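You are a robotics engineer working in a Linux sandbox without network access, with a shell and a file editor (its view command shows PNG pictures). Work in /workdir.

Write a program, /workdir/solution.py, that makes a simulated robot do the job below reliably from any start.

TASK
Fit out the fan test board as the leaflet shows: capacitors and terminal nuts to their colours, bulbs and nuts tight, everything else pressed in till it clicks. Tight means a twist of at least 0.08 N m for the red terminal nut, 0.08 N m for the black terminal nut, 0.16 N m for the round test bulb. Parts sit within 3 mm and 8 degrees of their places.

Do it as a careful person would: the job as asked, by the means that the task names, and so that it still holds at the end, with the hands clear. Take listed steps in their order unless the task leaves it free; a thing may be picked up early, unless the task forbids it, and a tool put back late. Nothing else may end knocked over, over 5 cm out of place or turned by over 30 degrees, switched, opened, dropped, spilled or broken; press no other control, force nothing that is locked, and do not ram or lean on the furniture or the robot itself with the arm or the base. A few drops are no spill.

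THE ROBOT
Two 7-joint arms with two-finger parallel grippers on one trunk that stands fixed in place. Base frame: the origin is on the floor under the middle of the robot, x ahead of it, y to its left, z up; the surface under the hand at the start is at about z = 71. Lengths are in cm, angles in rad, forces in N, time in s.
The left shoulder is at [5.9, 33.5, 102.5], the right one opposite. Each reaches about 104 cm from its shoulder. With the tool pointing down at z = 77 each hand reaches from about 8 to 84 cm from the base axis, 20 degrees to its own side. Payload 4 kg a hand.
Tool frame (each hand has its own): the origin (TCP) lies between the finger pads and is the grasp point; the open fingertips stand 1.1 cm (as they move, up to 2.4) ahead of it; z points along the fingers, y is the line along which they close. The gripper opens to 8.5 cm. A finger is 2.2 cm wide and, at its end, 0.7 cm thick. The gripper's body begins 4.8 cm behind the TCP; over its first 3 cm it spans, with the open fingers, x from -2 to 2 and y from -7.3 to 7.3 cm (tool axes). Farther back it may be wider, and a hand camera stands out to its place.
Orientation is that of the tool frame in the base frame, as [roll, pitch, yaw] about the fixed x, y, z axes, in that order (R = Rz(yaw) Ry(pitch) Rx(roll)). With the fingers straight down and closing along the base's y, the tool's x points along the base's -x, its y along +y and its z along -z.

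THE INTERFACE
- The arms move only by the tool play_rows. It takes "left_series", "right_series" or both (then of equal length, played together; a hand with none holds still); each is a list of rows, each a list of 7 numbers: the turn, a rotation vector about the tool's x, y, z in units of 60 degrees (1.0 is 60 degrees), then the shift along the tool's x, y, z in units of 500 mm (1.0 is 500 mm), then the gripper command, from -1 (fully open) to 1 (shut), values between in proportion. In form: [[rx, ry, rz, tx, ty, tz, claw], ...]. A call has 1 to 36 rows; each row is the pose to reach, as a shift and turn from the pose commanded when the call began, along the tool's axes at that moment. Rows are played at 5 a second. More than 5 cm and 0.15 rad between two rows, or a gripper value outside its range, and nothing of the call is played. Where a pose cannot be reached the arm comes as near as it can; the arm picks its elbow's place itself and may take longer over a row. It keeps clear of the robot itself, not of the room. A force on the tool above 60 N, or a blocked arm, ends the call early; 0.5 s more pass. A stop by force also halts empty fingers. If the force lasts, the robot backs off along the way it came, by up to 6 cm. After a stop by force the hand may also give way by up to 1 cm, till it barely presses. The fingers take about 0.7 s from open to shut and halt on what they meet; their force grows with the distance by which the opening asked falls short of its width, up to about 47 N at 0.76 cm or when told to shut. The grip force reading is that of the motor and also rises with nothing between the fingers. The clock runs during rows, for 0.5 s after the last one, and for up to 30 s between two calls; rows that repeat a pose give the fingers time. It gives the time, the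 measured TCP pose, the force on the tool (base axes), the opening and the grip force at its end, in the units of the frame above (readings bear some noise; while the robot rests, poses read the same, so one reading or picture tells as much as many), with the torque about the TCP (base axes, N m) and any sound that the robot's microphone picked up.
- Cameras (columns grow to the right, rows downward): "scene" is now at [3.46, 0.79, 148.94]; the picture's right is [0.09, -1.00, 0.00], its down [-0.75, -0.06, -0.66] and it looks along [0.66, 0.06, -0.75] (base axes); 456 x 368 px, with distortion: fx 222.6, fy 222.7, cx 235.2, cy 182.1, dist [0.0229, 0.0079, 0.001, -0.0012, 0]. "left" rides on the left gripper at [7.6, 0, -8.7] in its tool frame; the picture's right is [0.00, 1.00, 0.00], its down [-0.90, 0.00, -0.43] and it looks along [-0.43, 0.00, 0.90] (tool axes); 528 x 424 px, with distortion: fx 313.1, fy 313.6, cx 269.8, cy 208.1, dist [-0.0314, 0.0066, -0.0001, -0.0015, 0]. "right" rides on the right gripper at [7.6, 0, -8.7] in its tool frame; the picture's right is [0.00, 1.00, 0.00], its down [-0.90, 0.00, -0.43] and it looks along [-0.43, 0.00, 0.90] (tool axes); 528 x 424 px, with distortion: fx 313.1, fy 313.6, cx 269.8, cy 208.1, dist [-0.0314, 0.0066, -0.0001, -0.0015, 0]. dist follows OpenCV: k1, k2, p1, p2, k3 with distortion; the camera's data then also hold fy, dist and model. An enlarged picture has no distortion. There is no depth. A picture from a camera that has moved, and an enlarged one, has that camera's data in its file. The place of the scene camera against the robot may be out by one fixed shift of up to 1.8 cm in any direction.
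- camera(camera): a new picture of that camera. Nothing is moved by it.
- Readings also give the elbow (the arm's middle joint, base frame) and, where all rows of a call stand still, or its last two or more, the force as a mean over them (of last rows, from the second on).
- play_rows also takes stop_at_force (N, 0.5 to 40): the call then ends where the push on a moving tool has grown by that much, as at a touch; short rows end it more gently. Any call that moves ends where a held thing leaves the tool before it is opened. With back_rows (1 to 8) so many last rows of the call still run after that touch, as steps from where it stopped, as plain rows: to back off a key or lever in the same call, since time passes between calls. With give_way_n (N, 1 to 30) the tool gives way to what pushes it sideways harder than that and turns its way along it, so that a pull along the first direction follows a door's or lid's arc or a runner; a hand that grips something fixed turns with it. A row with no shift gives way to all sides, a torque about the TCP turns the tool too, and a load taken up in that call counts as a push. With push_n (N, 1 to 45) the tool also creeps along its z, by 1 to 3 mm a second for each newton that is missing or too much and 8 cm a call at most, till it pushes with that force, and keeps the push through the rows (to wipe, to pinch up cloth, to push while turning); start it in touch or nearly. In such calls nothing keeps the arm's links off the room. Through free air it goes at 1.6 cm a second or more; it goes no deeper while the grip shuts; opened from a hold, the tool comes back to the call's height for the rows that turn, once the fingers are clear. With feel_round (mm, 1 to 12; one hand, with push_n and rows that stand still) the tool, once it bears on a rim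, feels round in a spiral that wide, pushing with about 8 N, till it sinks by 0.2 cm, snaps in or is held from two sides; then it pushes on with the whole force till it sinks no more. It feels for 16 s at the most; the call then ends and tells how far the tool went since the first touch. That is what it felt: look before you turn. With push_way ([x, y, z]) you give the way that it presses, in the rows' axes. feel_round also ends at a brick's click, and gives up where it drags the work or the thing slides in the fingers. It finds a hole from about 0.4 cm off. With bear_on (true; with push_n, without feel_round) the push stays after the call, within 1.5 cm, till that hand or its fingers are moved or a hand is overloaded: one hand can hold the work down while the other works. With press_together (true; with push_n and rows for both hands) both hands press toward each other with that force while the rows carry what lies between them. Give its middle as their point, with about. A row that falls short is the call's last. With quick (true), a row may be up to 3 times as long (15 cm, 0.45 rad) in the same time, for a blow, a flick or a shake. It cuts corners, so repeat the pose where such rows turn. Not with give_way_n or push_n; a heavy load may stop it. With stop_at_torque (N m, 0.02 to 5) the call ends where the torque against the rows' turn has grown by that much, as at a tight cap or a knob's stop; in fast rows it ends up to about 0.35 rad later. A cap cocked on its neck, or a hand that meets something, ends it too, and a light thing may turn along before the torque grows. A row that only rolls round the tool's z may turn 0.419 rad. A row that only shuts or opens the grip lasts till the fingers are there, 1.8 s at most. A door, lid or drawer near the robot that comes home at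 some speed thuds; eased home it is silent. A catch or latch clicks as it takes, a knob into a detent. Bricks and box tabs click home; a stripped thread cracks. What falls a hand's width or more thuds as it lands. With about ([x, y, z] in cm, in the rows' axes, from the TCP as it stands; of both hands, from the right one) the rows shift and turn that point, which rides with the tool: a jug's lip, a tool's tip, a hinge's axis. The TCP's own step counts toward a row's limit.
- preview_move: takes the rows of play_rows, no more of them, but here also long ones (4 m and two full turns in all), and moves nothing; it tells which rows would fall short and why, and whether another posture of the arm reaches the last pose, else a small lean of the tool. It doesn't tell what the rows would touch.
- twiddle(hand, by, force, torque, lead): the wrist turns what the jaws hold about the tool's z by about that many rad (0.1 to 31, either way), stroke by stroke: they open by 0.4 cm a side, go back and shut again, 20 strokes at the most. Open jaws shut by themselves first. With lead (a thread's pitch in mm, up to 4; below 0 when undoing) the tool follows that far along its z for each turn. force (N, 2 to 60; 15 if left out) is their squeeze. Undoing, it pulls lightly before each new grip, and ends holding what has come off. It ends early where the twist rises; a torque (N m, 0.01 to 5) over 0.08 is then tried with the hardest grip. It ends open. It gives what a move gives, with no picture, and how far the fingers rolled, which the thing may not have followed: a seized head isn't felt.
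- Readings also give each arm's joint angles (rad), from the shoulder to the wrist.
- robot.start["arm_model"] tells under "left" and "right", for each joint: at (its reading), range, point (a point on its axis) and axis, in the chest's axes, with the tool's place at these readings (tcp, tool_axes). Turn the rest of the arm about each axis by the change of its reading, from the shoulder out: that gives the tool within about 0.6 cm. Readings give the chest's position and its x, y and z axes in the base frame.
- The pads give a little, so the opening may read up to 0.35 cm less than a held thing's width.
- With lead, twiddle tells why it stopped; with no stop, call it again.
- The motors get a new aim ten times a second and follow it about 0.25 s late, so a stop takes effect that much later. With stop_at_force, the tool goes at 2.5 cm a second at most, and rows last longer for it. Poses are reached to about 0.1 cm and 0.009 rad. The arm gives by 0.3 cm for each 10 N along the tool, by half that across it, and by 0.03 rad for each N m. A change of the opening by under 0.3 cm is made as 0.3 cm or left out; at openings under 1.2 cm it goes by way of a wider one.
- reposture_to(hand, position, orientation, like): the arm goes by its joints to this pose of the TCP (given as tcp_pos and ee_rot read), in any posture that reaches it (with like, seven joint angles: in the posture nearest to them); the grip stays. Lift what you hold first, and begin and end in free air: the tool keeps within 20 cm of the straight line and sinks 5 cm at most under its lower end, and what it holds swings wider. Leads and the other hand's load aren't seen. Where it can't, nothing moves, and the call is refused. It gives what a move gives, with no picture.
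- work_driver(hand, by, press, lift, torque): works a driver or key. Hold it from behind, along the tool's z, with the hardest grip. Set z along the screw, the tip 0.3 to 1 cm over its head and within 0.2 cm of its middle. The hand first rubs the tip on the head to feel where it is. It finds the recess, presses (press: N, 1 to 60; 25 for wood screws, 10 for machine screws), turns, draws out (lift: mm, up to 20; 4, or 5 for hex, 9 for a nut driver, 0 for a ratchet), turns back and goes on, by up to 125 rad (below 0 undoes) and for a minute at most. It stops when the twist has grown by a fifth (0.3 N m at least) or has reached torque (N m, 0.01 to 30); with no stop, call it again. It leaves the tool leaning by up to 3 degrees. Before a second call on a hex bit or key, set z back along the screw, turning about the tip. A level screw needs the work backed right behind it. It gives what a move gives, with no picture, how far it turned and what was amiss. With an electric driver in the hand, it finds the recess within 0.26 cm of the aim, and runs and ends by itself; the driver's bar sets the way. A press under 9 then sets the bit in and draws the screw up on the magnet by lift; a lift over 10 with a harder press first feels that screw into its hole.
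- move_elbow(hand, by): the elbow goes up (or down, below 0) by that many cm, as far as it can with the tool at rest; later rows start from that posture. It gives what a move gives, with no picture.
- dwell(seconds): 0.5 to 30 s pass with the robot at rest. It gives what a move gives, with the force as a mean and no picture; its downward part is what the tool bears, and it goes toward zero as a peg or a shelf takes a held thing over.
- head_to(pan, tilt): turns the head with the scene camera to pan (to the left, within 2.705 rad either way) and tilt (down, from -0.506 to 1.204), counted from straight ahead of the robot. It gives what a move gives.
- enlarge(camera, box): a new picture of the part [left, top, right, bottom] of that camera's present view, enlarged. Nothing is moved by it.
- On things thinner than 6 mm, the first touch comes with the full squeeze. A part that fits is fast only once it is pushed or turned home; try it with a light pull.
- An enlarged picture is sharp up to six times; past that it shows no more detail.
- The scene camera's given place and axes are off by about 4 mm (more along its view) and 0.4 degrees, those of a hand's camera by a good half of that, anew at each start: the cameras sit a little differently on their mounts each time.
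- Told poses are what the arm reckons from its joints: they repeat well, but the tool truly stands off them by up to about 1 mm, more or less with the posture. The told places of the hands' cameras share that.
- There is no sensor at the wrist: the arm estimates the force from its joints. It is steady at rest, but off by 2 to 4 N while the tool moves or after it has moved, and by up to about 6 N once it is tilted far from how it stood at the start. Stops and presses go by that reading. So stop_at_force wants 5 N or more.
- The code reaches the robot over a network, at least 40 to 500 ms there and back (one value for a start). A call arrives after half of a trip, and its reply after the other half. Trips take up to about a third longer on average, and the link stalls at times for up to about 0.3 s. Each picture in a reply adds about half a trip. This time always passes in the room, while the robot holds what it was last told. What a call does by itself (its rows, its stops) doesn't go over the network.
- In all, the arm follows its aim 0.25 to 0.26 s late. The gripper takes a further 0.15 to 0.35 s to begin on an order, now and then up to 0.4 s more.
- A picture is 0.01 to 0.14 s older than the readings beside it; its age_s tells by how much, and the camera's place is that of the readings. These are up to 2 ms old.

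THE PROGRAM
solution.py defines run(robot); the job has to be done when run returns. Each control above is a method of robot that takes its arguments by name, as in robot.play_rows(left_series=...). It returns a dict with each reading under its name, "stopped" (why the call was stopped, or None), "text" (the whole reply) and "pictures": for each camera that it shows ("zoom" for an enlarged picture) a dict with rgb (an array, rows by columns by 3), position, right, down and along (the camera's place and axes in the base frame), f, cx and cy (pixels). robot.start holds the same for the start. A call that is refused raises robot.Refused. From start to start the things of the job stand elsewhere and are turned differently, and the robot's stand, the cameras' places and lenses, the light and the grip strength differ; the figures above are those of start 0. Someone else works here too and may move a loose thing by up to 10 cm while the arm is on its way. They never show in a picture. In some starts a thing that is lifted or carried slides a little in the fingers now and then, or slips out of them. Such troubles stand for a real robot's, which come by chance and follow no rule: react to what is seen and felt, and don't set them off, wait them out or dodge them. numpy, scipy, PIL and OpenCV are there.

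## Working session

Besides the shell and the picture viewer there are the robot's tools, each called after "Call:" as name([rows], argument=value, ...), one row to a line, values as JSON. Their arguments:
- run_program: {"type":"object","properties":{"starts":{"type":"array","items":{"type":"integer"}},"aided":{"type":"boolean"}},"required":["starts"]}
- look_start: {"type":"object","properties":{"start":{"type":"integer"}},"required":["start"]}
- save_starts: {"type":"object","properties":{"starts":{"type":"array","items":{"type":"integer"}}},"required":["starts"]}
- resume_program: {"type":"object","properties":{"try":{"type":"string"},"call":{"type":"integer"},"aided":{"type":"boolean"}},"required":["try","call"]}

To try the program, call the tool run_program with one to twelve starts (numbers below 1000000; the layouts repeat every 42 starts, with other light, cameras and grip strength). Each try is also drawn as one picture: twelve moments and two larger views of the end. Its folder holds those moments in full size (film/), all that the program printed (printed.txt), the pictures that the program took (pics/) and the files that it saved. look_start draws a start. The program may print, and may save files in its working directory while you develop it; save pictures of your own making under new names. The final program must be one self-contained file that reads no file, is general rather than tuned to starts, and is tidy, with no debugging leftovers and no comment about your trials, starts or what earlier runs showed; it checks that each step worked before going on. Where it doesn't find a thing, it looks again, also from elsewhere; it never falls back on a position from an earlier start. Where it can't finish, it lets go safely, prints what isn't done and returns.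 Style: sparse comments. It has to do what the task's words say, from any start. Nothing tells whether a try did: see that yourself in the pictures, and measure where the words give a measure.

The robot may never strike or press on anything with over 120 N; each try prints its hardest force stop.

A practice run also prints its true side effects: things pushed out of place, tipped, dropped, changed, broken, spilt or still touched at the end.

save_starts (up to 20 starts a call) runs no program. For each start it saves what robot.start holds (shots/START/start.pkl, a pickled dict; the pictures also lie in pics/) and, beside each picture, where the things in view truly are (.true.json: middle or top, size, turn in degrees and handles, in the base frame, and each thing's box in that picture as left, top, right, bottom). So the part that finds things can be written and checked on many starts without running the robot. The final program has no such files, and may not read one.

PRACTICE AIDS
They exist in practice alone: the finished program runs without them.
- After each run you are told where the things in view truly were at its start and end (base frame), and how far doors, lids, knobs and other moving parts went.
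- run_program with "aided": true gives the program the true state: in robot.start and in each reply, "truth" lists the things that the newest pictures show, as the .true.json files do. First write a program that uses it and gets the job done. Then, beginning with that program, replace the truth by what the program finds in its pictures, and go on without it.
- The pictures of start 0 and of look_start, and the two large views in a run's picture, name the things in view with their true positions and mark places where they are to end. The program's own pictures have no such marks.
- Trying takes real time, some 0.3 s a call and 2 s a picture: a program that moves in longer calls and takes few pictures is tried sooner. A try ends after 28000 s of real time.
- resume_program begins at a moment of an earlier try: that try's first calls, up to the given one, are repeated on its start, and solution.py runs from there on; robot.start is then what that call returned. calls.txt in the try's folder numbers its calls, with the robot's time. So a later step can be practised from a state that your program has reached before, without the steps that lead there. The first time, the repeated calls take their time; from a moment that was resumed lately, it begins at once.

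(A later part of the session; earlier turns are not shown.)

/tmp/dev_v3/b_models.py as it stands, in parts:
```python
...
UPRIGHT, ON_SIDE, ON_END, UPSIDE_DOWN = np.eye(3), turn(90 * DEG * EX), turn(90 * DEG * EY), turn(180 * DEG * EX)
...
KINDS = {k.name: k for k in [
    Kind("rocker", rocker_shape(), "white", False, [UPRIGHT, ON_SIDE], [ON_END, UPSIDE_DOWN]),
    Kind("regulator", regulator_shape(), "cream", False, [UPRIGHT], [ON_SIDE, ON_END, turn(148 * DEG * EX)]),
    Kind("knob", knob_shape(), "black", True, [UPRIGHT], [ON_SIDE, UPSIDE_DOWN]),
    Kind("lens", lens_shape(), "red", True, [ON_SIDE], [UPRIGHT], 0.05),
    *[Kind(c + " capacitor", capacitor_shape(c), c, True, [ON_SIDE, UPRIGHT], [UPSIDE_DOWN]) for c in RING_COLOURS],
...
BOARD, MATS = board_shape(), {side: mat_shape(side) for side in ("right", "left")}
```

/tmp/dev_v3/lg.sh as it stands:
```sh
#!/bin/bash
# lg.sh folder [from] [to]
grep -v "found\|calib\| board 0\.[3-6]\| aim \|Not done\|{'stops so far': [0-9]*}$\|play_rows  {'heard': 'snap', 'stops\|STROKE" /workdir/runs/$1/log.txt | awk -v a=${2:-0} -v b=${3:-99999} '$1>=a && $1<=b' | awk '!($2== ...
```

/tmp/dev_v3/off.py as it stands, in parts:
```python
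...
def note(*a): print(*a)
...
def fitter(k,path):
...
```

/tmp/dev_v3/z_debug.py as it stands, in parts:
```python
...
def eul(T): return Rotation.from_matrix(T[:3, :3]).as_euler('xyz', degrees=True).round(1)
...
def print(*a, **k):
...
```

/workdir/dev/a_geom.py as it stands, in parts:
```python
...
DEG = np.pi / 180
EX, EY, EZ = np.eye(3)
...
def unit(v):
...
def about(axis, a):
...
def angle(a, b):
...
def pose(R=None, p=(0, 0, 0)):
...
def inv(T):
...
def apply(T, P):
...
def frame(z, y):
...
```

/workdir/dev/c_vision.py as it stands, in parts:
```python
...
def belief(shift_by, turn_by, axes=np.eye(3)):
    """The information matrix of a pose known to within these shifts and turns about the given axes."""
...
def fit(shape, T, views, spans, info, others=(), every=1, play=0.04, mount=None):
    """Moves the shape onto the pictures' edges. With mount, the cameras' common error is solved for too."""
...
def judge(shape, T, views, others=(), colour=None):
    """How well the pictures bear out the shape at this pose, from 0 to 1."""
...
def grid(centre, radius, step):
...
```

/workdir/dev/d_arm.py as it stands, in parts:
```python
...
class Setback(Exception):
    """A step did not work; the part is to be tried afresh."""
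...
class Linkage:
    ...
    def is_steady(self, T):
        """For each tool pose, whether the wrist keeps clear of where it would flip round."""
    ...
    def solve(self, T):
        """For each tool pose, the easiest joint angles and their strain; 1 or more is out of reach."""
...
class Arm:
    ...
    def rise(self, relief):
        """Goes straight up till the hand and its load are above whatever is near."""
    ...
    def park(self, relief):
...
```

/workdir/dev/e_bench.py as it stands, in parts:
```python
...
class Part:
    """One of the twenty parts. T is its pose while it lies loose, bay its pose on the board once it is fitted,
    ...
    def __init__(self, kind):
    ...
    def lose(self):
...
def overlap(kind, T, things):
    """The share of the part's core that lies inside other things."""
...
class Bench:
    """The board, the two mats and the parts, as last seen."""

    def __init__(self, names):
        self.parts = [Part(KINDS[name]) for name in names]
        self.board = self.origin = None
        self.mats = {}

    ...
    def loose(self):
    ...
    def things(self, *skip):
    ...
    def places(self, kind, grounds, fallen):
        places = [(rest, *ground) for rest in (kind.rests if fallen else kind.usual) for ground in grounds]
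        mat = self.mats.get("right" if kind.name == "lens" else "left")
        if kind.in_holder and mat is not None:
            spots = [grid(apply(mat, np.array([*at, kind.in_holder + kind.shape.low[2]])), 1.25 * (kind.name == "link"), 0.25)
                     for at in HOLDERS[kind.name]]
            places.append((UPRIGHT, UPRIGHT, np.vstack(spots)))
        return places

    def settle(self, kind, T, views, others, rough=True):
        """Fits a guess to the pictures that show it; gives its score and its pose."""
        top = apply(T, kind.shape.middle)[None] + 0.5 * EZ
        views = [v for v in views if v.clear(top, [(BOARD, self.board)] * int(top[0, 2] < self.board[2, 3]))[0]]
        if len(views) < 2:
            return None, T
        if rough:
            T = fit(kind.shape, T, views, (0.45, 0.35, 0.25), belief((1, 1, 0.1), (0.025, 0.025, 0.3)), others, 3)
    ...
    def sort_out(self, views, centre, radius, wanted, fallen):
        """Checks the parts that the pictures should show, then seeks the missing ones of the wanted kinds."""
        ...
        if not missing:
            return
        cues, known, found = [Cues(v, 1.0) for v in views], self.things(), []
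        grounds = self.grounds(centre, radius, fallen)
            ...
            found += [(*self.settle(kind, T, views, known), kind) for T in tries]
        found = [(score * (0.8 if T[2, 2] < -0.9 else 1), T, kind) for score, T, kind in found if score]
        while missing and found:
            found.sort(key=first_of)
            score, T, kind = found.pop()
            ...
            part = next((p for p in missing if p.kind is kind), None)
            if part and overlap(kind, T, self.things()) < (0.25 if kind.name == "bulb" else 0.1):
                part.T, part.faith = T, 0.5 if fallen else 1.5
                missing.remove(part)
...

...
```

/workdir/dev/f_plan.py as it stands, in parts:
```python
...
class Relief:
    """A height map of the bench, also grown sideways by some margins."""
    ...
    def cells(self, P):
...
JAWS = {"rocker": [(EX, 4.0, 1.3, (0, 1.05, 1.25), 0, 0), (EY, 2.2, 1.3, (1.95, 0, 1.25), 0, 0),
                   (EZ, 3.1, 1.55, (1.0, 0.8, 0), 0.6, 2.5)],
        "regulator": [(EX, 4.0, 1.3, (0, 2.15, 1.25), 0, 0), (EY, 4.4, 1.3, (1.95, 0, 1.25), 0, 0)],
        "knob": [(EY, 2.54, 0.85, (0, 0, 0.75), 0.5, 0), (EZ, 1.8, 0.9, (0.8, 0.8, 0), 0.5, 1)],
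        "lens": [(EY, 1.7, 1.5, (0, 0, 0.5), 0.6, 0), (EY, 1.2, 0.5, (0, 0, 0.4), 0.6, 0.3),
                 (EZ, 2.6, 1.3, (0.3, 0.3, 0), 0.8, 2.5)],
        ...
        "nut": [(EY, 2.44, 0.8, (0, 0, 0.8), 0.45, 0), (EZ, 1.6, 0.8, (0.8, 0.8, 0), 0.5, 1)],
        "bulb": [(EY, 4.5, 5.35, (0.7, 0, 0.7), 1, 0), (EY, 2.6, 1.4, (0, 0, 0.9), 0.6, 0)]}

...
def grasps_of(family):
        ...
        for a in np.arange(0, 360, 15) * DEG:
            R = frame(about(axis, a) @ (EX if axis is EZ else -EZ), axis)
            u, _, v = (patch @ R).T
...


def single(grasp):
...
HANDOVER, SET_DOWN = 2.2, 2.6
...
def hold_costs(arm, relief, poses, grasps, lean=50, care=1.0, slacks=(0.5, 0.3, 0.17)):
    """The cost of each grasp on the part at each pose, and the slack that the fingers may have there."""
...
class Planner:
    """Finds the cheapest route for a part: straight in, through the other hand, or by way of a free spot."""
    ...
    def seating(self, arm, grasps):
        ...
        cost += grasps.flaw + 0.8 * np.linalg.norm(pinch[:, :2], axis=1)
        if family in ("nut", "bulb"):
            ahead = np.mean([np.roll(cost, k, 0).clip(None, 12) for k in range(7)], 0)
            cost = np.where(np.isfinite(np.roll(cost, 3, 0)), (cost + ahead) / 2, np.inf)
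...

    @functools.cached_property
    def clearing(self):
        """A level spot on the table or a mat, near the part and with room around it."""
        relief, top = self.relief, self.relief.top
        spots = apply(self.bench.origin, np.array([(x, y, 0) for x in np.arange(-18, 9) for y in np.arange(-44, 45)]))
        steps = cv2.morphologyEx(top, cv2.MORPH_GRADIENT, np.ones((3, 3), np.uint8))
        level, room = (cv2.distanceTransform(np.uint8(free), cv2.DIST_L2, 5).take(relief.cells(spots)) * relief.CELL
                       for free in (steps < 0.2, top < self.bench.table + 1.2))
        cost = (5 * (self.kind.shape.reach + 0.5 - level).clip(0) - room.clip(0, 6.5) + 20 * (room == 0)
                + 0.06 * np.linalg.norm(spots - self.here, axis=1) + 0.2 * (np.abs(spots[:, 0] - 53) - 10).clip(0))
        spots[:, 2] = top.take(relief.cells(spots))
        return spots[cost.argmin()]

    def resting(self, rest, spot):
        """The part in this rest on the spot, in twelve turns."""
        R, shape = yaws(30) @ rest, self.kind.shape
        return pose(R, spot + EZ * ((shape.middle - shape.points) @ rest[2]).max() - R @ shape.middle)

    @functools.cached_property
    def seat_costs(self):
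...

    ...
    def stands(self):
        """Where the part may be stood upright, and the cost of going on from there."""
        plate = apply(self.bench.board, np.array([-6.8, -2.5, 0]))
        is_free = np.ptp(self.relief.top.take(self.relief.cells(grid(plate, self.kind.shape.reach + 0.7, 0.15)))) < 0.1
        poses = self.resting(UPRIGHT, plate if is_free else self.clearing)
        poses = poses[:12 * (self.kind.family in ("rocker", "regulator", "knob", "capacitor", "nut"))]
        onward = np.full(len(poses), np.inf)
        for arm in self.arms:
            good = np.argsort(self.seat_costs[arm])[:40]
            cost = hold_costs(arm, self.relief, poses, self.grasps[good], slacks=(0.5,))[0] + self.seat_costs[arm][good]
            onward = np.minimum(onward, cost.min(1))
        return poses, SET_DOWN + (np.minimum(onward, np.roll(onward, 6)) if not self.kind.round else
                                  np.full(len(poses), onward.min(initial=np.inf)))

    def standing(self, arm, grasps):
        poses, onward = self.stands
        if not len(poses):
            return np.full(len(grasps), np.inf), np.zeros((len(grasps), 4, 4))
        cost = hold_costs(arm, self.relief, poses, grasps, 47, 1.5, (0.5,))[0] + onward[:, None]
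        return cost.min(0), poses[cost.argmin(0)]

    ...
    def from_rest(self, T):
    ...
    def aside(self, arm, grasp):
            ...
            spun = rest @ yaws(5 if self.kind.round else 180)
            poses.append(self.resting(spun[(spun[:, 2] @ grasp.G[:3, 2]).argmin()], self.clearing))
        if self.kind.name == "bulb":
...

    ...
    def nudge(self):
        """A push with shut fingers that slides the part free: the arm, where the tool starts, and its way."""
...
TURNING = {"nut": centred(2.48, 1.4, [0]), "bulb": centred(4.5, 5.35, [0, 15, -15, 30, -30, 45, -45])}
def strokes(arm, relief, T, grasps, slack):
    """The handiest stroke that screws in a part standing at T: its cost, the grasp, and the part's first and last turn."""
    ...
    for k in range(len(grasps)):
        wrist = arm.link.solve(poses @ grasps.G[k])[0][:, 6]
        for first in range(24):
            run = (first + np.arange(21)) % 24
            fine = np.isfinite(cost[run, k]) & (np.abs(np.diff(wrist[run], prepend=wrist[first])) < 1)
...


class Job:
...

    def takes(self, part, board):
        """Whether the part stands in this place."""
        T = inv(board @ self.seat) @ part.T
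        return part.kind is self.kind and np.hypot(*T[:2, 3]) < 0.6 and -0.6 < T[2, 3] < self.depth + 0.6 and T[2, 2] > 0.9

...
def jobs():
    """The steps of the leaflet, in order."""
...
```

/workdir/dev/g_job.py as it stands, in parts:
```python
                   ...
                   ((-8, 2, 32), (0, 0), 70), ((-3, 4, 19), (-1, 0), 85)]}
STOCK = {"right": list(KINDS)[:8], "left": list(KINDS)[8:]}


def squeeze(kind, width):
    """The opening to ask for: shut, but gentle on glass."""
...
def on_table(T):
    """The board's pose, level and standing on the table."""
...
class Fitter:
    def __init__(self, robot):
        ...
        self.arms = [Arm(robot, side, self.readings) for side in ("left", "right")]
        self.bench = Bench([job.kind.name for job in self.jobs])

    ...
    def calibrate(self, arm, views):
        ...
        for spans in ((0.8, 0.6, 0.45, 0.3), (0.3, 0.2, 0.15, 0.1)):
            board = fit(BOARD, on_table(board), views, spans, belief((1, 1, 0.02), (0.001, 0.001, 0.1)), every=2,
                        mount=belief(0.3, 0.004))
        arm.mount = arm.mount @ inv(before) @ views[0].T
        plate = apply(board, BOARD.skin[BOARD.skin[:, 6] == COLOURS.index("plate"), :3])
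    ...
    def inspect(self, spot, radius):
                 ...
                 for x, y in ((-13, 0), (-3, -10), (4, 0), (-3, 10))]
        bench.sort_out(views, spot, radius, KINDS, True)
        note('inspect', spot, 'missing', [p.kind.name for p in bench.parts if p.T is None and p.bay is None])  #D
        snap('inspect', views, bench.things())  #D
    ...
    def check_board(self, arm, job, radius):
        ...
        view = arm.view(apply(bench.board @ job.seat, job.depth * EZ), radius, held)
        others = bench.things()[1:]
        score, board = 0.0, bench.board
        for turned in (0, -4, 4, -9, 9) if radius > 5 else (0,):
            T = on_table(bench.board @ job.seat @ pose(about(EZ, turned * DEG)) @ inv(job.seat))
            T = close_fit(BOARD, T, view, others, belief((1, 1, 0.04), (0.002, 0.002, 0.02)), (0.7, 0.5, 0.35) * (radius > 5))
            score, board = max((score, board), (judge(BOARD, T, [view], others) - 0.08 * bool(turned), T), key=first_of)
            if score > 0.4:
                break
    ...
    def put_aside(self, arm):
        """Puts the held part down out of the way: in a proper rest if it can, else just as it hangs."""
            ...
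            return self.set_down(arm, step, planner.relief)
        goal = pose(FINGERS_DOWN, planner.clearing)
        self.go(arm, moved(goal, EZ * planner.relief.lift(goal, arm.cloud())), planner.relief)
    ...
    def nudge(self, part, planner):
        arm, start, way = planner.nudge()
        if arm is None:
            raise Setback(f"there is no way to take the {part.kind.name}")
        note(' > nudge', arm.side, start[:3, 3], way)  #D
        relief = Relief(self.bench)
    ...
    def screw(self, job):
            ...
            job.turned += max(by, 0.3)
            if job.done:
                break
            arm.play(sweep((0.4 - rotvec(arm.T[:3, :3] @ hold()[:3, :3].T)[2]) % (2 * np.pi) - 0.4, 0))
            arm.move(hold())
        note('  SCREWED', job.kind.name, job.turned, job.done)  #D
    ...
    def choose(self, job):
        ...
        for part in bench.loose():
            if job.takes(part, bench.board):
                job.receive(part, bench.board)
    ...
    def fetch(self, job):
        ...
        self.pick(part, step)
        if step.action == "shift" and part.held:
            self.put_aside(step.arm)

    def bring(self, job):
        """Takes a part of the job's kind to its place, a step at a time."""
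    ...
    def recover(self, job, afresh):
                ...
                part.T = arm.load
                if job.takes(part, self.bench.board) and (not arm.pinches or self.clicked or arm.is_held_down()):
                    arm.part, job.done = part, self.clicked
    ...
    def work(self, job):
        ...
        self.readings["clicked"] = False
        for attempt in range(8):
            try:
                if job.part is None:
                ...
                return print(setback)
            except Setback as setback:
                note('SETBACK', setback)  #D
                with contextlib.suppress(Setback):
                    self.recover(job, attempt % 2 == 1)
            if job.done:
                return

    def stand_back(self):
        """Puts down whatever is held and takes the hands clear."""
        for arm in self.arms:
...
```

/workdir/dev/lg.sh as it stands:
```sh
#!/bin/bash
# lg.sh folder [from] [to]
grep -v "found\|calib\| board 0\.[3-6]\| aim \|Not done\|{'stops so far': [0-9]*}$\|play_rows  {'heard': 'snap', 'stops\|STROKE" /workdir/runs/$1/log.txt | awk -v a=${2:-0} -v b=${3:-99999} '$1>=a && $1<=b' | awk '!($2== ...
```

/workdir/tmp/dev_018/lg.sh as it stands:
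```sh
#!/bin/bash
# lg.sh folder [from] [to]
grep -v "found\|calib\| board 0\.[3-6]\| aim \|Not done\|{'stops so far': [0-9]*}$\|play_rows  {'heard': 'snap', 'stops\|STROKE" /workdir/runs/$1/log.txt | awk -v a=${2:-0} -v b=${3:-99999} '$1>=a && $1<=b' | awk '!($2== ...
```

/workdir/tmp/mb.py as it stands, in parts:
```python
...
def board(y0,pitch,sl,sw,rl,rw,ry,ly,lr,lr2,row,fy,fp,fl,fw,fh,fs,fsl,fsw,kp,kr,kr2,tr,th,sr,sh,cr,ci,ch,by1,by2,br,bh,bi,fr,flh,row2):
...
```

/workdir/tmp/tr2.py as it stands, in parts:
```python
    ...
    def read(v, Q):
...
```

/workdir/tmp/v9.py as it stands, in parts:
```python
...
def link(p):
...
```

```bash
cd /workdir; python3 - <<'E'
def rep(a,b,n=1):
    global s
    assert s.count(a)==n,(s.count(a),a)
    s=s.replace(a,b)
p='/workdir/dev/f_plan.py'; s=open(p).read()
rep('''        if family in ("nut", "bulb"):
            ahead''','''        if family == "bulb":  # the camera has to see the base past the globe
            eye = unit(apply(grasps.G, arm.mount[None, :3, 3])[:, 0] - self.kind.shape.globe[1])
            cost += 0.1 * (54 - np.arccos(eye[:, 2]) / DEG).clip(0, 25)
        if family in ("nut", "bulb"):
            use = np.isfinite(cost)
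            cost[use] += np.where(arm.link.is_steady((poses[:, None] @ grasps.G)[use]), 0, np.inf)
            ahead''')
a=s.index('    @functools.cached_property\n    def clearing'); b=s.index('    def resting(')
s=s[:a]+'''    @functools.cached_property
    def spots(self):
        """Points of the table and the mats, and what it costs that they are uneven, hemmed in or out of the way."""
        relief, top = self.relief, self.relief.top
        spots = apply(self.bench.origin, np.array([(x, y, 0) for x in np.arange(-18, 9) for y in np.arange(-44, 45)]))
        steps = cv2.morphologyEx(top, cv2.MORPH_GRADIENT, np.ones((3, 3), np.uint8))
        level, room = (cv2.distanceTransform(np.uint8(free), cv2.DIST_L2, 5).take(relief.cells(spots)) * relief.CELL
                       for free in (steps < 0.2, top < self.bench.table + 1.2))
        spots[:, 2] = top.take(relief.cells(spots))
        return spots, (5 * (self.kind.shape.reach + 0.5 - level).clip(0) - room.clip(0, 6.5) + 20 * (room == 0)
                       + 0.2 * (np.abs(spots[:, 0] - 53) - 10).clip(0))

    def clearing(self, between_arms=False):
        """A level spot with room around it: near the part, or where both arms reach it."""
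        spots, cost = self.spots
        far = 0.2 * np.abs(spots[:, 1]) if between_arms else 0.06 * np.linalg.norm(spots - self.here, axis=1)
        return spots[(cost + far).argmin()]

'''+s[b:]
a=s.index('        plate = apply(self.bench.board'); b=s.index('    def standing(')
s=s[:a]+'''        plate = apply(self.bench.board, np.array([-6.8, -2.5, 0]))
        is_free = np.ptp(self.relief.top.take(self.relief.cells(grid(plate, self.kind.shape.reach + 0.7, 0.15)))) < 0.1
        poses = np.vstack([self.resting(UPRIGHT, spot) for spot in (plate if is_free else self.clearing(), self.clearing(True))])
        onward = np.full(len(poses), np.inf)
        for arm in self.arms:
            good = np.argsort(self.seat_costs[arm])[:40]
            cost = hold_costs(arm, self.relief, poses, self.grasps[good], slacks=(0.5,))[0] + self.seat_costs[arm][good]
            onward = np.minimum(onward, cost.min(1))
        onward = onward.reshape(2, -1, 1 if self.kind.round else 6)
        return poses, SET_DOWN + (onward.min(1, keepdims=True) + np.zeros(onward.shape) + [[[0]], [[0.6]]]).ravel()

'''+s[b:]
rep('''        poses, onward = self.stands
        if not len(poses):
            return np.full(len(grasps), np.inf), np.zeros((len(grasps), 4, 4))
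''','''        if self.kind.family not in ("rocker", "regulator", "knob", "capacitor", "nut"):
            return np.full(len(grasps), np.inf), np.zeros((len(grasps), 4, 4))
        poses, onward = self.stands
''')
rep("poses.append(self.resting(spun[(spun[:, 2] @ grasp.G[:3, 2]).argmin()], self.clearing))",
    "poses.append(self.resting(spun[(spun[:, 2] @ grasp.G[:3, 2]).argmin()], self.clearing(self.part.setbacks % 3 == 2)))")
rep('''        wrist = arm.link.solve(poses @ grasps.G[k])[0][:, 6]
''','''        wrist = arm.link.solve(poses @ grasps.G[k])[0][:, 6]
        cost[~arm.link.is_steady(poses @ grasps.G[k]), k] = np.inf
''')
rep('''    def takes(self, part, board):
        """Whether the part stands in this place."""
        T = inv(board @ self.seat) @ part.T
        return part.kind is self.kind and''','''    def takes(self, kind, T, board):
        """Whether a part at this pose stands in this place."""
        T = inv(board @ self.seat) @ T
        return kind is self.kind and''')
open(p,'w').write(s)

p='/workdir/dev/e_bench.py'; s=open(p).read()
rep('''    def __init__(self, names):
        self.parts = [Part(KINDS[name]) for name in names]
''','''    def __init__(self, jobs):
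        self.jobs, self.parts = jobs, [Part(job.kind) for job in jobs]
''')
rep('''            places.append((UPRIGHT, UPRIGHT, np.vstack(spots)))
        return places
''','''            places.append((UPRIGHT, UPRIGHT, np.vstack(spots)))
        for job in self.jobs:
            if fallen and job.kind is kind and not job.part:
                heights = np.arange(0, job.depth + 0.3, 0.25) + kind.shape.low[2]
                places.append((UPRIGHT, UPRIGHT, apply(self.board @ job.seat, np.outer(heights, EZ))))
        return places

    def is_seated(self, kind, T):
        return any(job.takes(kind, T, self.board) for job in self.jobs if not job.part)
''')
rep('''        found = [(score * (0.8 if T[2, 2] < -0.9 else 1), T, kind) for score, T, kind in found if score]
''','''        found = [(score * (0.8 if T[2, 2] < -0.9 else 0.55 if self.is_seated(kind, T) else 1), T, kind)
                 for score, T, kind in found if score]
''')
rep('''            if part and overlap(kind, T, self.things()) < (0.25 if kind.name == "bulb" else 0.1):
''','''            others = self.things()[int(self.is_seated(kind, T)):]
            if part and overlap(kind, T, others) < (0.25 if kind.name == "bulb" else 0.1):
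''')
open(p,'w').write(s)

p='/workdir/dev/g_job.py'; s=open(p).read()
rep("Bench([job.kind.name for job in self.jobs])","Bench(self.jobs)")
rep("job.takes(part, bench.board)","job.takes(part.kind, part.T, bench.board)")
rep("job.takes(part, self.bench.board)","job.takes(part.kind, part.T, self.bench.board)")
rep("planner.clearing)","planner.clearing())")
rep('''        if step.action == "shift" and part.held:
            self.put_aside(step.arm)
''','''        if step.action == "shift" and part.held:
            self.put_aside(step.arm)
            part.setbacks += 1
''')
rep('''        for attempt in range(8):
            try:''','''        deadline = self.readings["time"] + 900
        for attempt in range(8):
            try:''')
rep('''            if job.done:
                return

    def stand_back''','''            if job.done or self.readings["time"] > deadline:
                return

    def stand_back''')
open(p,'w').write(s)
E
ls runs/020_start4/dbg/state*; cat > tmp/t1.py <<'E'
exec(open('/workdir/dev/off.py').read())
def plan_note(*a): pass
for k,st,ji in ((4,17,17),(4,18,18),(11,19,19),(0,18,18),(8,19,19),(6,19,19)):
    F=fitter(k,f'/workdir/runs/020_start{k}/dbg/state{st:02d}.pkl'); job=F.jobs[ji]
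    for p in F.bench.loose():
        if p.kind is job.kind:
            t0=time.time(); pl=Planner(F.arms,F.bench,p,job); s=pl.from_rest(p.T)
            print(k,job,p.centre,s.action,s.arm and s.arm.side,round(s.cost,1),round(time.time()-t0,1))
            if s.action:
                n=pl.onward(s.arm,single(s.grasp),np.zeros(1))[0]; print('   ->',n.action,n.arm.side,round(n.cost,1),None if n.T is None else (n.T[:3,3],round(angle((n.T@n.grasp.G)[:3,2],-EZ)/DEG)))
                for arm in F.arms: print('      seat',arm.side,pl.seat_costs[arm].min().round(1), strokes(arm,pl.relief,F.bench.board@job.seat,TURNING[job.kind.family],0.35)[::2])
E
python3 tmp/t1.py
```

```text
runs/020_start4/dbg/state00.pkl
runs/020_start4/dbg/state01.pkl
runs/020_start4/dbg/state02.pkl
runs/020_start4/dbg/state03.pkl
runs/020_start4/dbg/state04.pkl
runs/020_start4/dbg/state05.pkl
runs/020_start4/dbg/state06.pkl
runs/020_start4/dbg/state07.pkl
runs/020_start4/dbg/state08.pkl
runs/020_start4/dbg/state09.pkl
runs/020_start4/dbg/state10.pkl
runs/020_start4/dbg/state11.pkl
runs/020_start4/dbg/state12.pkl
runs/020_start4/dbg/state13.pkl
runs/020_start4/dbg/state14.pkl
runs/020_start4/dbg/state15.pkl
runs/020_start4/dbg/state16.pkl
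runs/020_start4/dbg/state17.pkl
runs/020_start4/dbg/state18.pkl
runs/020_start4/dbg/state19.pkl
runs/020_start4/dbg/state20.pkl
4 black nut at (-7.2, -13.5) on the board [55.56 24.94 72.4 ] pick left 5.5 0.4
   -> set down left 5.0 (array([52.52, -0.01, 71.  ]), 0)
      seat left inf (inf, 0)
      seat right 0.9 (np.float64(1.8667518491158774), -3.141592653589793)
4 bulb at (7.2, 5.5) on the board [73.77 24.53 75.64] pick left 2.0 0.2
   -> insert left 1.6 (array([77.71,  4.59, 76.3 ]), 30)
      seat left 1.6 (np.float64(3.1767270275707116), -5.759586531581287)
      seat right 2.4 (np.float64(3.123479258263621), -5.235987755982989)
4 bulb at (7.2, 5.5) on the board [59.07 35.53 73.33] pick left 7.3 0.1
   -> hand over right 5.6 None
      seat left 1.6 (np.float64(3.1767270275707116), -5.759586531581287)
      seat right 2.4 (np.float64(3.123479258263621), -5.235987755982989)
11 bulb at (7.2, 12.2) on the board [70.58  3.4  72.45] None None inf 0.0
0 bulb at (7.2, 5.5) on the board [63.88 34.44 75.43] pick left 0.7 0.1
   -> insert left 0.6 (array([67.55,  4.36, 76.3 ]), 15)
      seat left 0.6 (np.float64(0.7495876102323702), -4.4505895925855405)
      seat right 1.4 (np.float64(1.7559845047808085), -4.71238898038469)
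0 bulb at (7.2, 5.5) on the board [49.05 28.68 73.6 ] pick right 4.1 0.3
   -> hand over left 3.3 None
      seat left 0.6 (np.float64(0.7495876102323702), -4.4505895925855405)
      seat right 1.4 (np.float64(1.7559845047808085), -4.71238898038469)
8 bulb at (7.2, 12.2) on the board [60.54 29.81 75.31] pick left 0.7 0.1
   -> insert left 0.5 (array([62.78,  6.2 , 76.31]), 15)
      seat left 0.5 (np.float64(1.0166667613693983), -4.1887902047863905)
      seat right 0.8 (np.float64(1.2977710567522167), -3.141592653589793)
6 bulb at (7.2, 12.2) on the board [68.74 -3.73 77.13] None None inf 0.0
```

```bash
cd /workdir; ls runs/020_start6/dbg/*inspect*.jpg | tail -4; ls runs/020_start11/dbg/*inspect*.jpg | tail -4; python3 - <<'E'
import glob,cv2,numpy as np
ims=[cv2.imread(f) for r in (6,11) for f in sorted(glob.glob(f'/workdir/runs/020_start{r}/dbg/*inspect*.jpg'))[-4:]]
ims=[cv2.resize(i,(440,353)) for i in ims]
cv2.imwrite('/workdir/tmp/a.png',np.vstack([np.hstack(ims[:4]),np.hstack(ims[4:])]))
E
W=150 dev/lg.sh 020_start6 1850 2600 | head -50
```

```text
runs/020_start6/dbg/2094.2_208_inspect.jpg
runs/020_start6/dbg/2094.2_209_inspect.jpg
runs/020_start6/dbg/2094.2_210_inspect.jpg
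runs/020_start6/dbg/2094.2_211_inspect.jpg
runs/020_start11/dbg/2808.7_274_inspect.jpg
runs/020_start11/dbg/2808.7_275_inspect.jpg
runs/020_start11/dbg/2808.7_276_inspect.jpg
runs/020_start11/dbg/2808.7_277_inspect.jpg
 1852.9 SCREWED bulb 4.65 False
 1871.6 BAD WIDTH 5.02 4.5
 1874.9 SETBACK the bulb does not stand as it should
 1884.7 inspect [72.65 -0.58 71.01] missing ['bulb']
 1884.7 > pick left 0.8 w 4.5 ([70.2, 20.2, 77.6]), 'tilt', 12) 0.5
 1895.9 sees 0.76 [0.08 0. ]
 1905.5 > insert left 0.8 w 4.5 ([72.5, -0.6, 82.3]), 'tilt', 12) 0.5
 1910.6 board 0.74 [-0.03 0.14 -0.01] -0.2
 1920.1 TOUCH bulb -1.19 of 2.15 [-0.01 -0. ]
 1926.7 THREAD 1.68 height -1.28 [-0.03 -0.05]
 1928.1 PULL rose 0.01 [ 1.5 -2.7 -6.4]
 1932.4 turn left -6.02 -7.59 2.42 15
 2061.7 ! left play_rows stopped in row 12 (left hand): the torque grew by the amount asked; the commanded pose is now the measured one 
 2069.9 ! left play_rows stopped in row 5 (left hand): the torque grew by the amount asked; the commanded pose is now the measured one 
 2075.8 ! left play_rows stopped in row 2 (left hand): the torque grew by the amount asked; the commanded pose is now the measured one 
 2077.1 SCREWED bulb 17.57 True
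 2079.1 ===== 19 bulb at (7.2, 12.2) on the board cpu 101 real 2956
 2094.2 inspect [72.52 -5.87 71. ] missing []
 2094.2 ways [(inf, 'bulb'), (inf, 'bulb')]
 2094.2 SETBACK there is no way to take the bulb
 2094.2 ways [(inf, 'bulb'), (inf, 'bulb')]
 2094.2 SETBACK there is no way to take the bulb
 2094.2 ways [(inf, 'bulb'), (inf, 'bulb')]
 2094.2 SETBACK there is no way to take the bulb
 2094.2 ways [(inf, 'bulb'), (inf, 'bulb')]
 2094.2 SETBACK there is no way to take the bulb
 2094.2 ways [(inf, 'bulb'), (inf, 'bulb')]
 2094.2 SETBACK there is no way to take the bulb
 2094.2 ways [(inf, 'bulb'), (inf, 'bulb')]
 2094.2 SETBACK there is no way to take the bulb
 2094.2 ways [(inf, 'bulb'), (inf, 'bulb')]
 2094.2 SETBACK there is no way to take the bulb
 2094.2 ways [(inf, 'bulb'), (inf, 'bulb')]
 2094.2 SETBACK there is no way to take the bulb
 2094.2 ===== 19 bulb at (7.2, 12.2) on the board cpu 107 real 2975
 2094.2 ways [(inf, 'bulb'), (inf, 'bulb')]
 2094.2 SETBACK there is no way to take the bulb
 2094.2 ways [(inf, 'bulb'), (inf, 'bulb')]
 2094.2 SETBACK there is no way to take the bulb
 2094.2 ways [(inf, 'bulb'), (inf, 'bulb')]
 2094.2 SETBACK there is no way to take the bulb
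 2094.2 ways [(inf, 'bulb'), (inf, 'bulb')]
 2094.2 SETBACK there is no way to take the bulb
 2094.2 ways [(inf, 'bulb'), (inf, 'bulb')]
 2094.2 SETBACK there is no way to take the bulb
 2094.2 ways [(inf, 'bulb'), (inf, 'bulb')]
 2094.2 SETBACK there is no way to take the bulb
 2094.2 ways [(inf, 'bulb'), (inf, 'bulb')]
 2094.2 SETBACK there is no way to take the bulb
 2094.2 ways [(inf, 'bulb'), (inf, 'bulb')]
```

View /workdir/tmp/a.png

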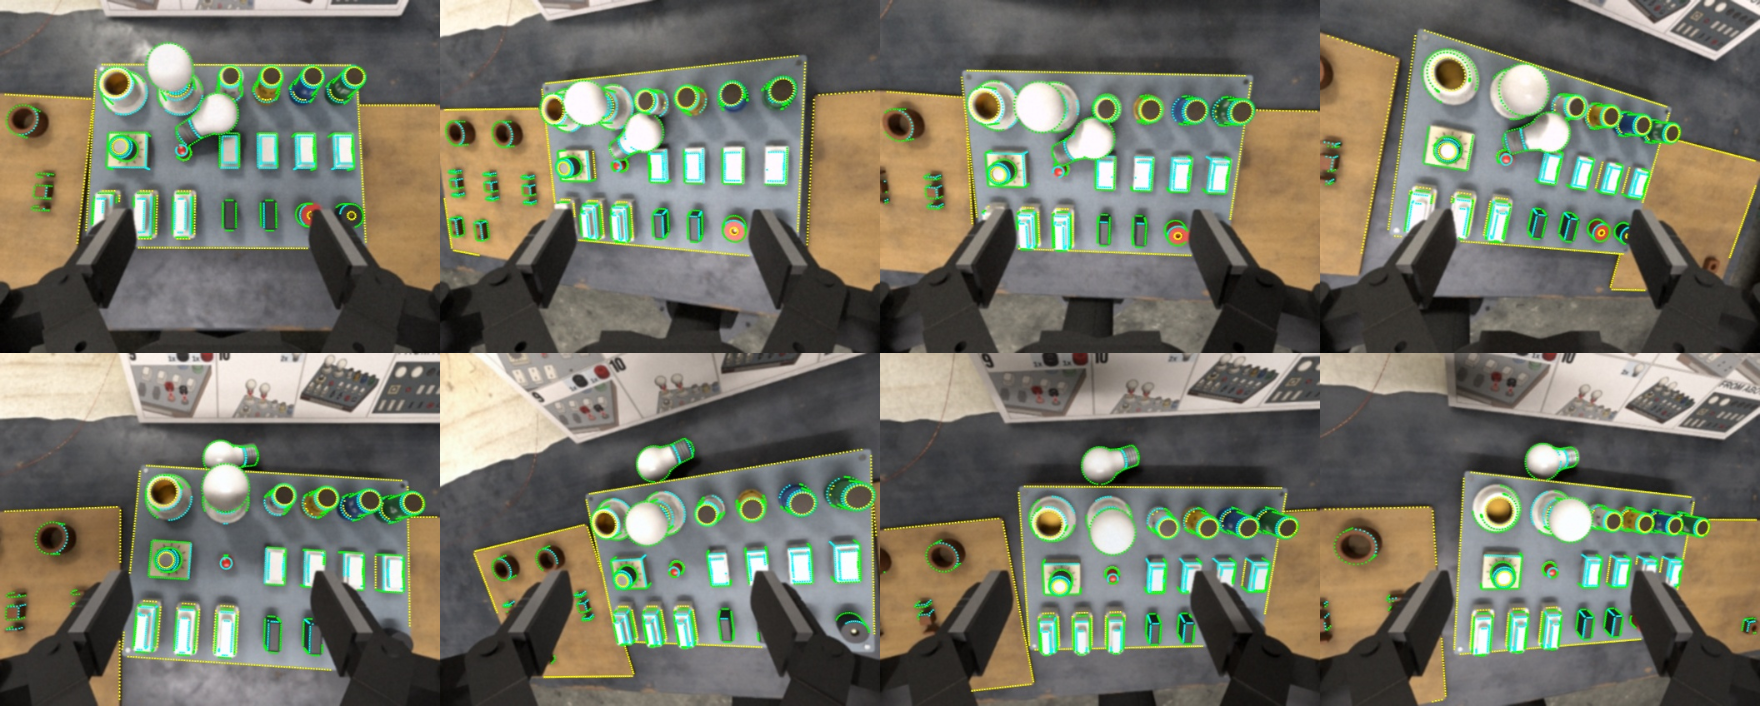

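```bash
cd /workdir; python3 - <<'E'
def rep(a,b,n=1):
    global s
    assert s.count(a)==n,(s.count(a),a)
    s=s.replace(a,b)
p='/workdir/dev/f_plan.py'; s=open(p).read()
rep('''        "bulb": [(EY, 4.5, 5.35, (0.7, 0, 0.7), 1, 0), (EY, 2.6, 1.4, (0, 0, 0.9), 0.6, 0)]}''',
'''        "bulb": [(EY, 4.5, 5.35, (0.7, 0, 0.7), 1, 0), (EY, 2.6, 1.4, (0, 0, 0.9), 0.6, 0),
                 *[(about(EX, a * DEG) @ EY, 4.5, 5.35, (0.4, 0, 0.4), 1, 2) for a in (-35, -18, 18, 35)]]}''')
rep("R = frame(about(axis, a) @ (EX if axis is EZ else -EZ), axis)","R = frame(about(axis, a) @ (-EZ if axis is EX else np.cross(axis, EX)), axis)")
open(p,'w').write(s)
E
cat > tmp/t2.py <<'E'
exec(open('/workdir/dev/off.py').read())
print({f:len(grasps_of(f)) for f in JAWS})
for k,st,ji in ((11,19,19),(6,19,19)):
    F=fitter(k,f'/workdir/runs/020_start{k}/dbg/state{st:02d}.pkl'); job=F.jobs[ji]
    for p in F.bench.loose():
        if p.kind is job.kind:
            t0=time.time(); pl=Planner(F.arms,F.bench,p,job); s=pl.from_rest(p.T)
            print(k,job,p.centre,p.T[:3,2],s.action,s.arm and s.arm.side,round(s.cost,1),round(time.time()-t0,1))
            T=pose(frame(p.T[:3, 2], np.cross(EZ, p.T[:3, 2])), p.T[:3, 3])@p.kind.twins
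            for arm in F.arms:
                for lean,sl in ((50,(0.5,.3,.17)),(70,(0.5,.3,.17)),(70,(0.05,))):
                    c=hold_costs(arm,pl.relief,T,pl.grasps,lean,1,sl)[0]; print('  ',arm.side,lean,sl,np.isfinite(c).sum(),c.min().round(1))
            print(pl.nudge())
E
python3 tmp/t2.py
```

```text
{'rocker': 2518, 'regulator': 2352, 'knob': 856, 'lens': 813, 'capacitor': 1072, 'fuse': 1049, 'link': 1110, 'nut': 900, 'bulb': 601}
11 bulb at (7.2, 12.2) on the board [70.58  3.4  72.45] [-0.22  0.91  0.36] None None inf 0.1
   left 50 (0.5, 0.3, 0.17) 0 inf
   left 70 (0.5, 0.3, 0.17) 0 inf
   left 70 (0.05,) 0 inf
   right 50 (0.5, 0.3, 0.17) 0 inf
   right 70 (0.5, 0.3, 0.17) 0 inf
   right 70 (0.05,) 0 inf
(None, None, None)
6 bulb at (7.2, 12.2) on the board [68.74 -3.73 77.13] [ 0.45 -0.85  0.29] None None inf 0.1
   left 50 (0.5, 0.3, 0.17) 0 inf
   left 70 (0.5, 0.3, 0.17) 0 inf
   left 70 (0.05,) 0 inf
   right 50 (0.5, 0.3, 0.17) 0 inf
   right 70 (0.5, 0.3, 0.17) 0 inf
   right 70 (0.05,) 0 inf
(None, None, None)
```

```bash
cd /workdir; python3 - <<'E'
def rep(a,b,n=1):
    global s
    assert s.count(a)==n,(s.count(a),a)
    s=s.replace(a,b)
p='/workdir/dev/g_job.py'; s=open(p).read()
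rep('''        bench.sort_out(views, spot, radius, KINDS, True)
''','''        others = bench.things()[1:]
        board = fit(BOARD, on_table(bench.board), views, (0.8, 0.6, 0.45, 0.3, 0.2, 0.15), ON_TABLE, others, 2)
        if judge(BOARD, board, views, others) > max(0.2, judge(BOARD, bench.board, views, others)) + 0.05:
            note('  board moved', (board - bench.board)[:3, 3], eul(board))  #D
            bench.board = on_table(board)
        bench.sort_out(views, spot, radius, KINDS, True)
''')
rep('''            board = fit(BOARD, on_table(board), views, spans, belief((1, 1, 0.02), (0.001, 0.001, 0.1)), every=2,
                        mount=belief(0.3, 0.004))
''','''            board = fit(BOARD, on_table(board), views, spans, ON_TABLE, every=2, mount=belief(0.3, 0.004))
''')
rep('''STOCK = {"right": list(KINDS)[:8], "left": list(KINDS)[8:]}
''','''STOCK = {"right": list(KINDS)[:8], "left": list(KINDS)[8:]}
ON_TABLE = belief((1, 1, 0.02), (0.001, 0.001, 0.1))
TROUBLE = (Setback, ArithmeticError, LookupError, ValueError)
''')
rep('''        if arm is None:
            raise Setback(f"there is no way''','''        if arm is None:
            part.lose()
            raise Setback(f"there is no way''')
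rep('''            except Setback as setback:
                note('SETBACK', setback)  #D
                with contextlib.suppress(Setback):
''','''            except TROUBLE:
                note('SETBACK', sys.exc_info()[1] if isinstance(sys.exc_info()[1], Setback) else traceback.format_exc())  #D
                with contextlib.suppress(*TROUBLE):
''')
rep('''            with contextlib.suppress(Setback):
                if arm.part:
                    self.put_aside(arm)
            with contextlib.suppress(Setback):
                arm.rise(Relief(self.bench))
                arm.park(Relief(self.bench))
''','''            with contextlib.suppress(*TROUBLE):
                if arm.part:
                    self.put_aside(arm)
            with contextlib.suppress(*TROUBLE):
                arm.rise(Relief(self.bench))
                arm.opening = arm.opening if arm.part else 8.5
                arm.park(Relief(self.bench))
''')
open(p,'w').write(s)
E
python3 dev/mk.py
```

```text
2498 lines
```

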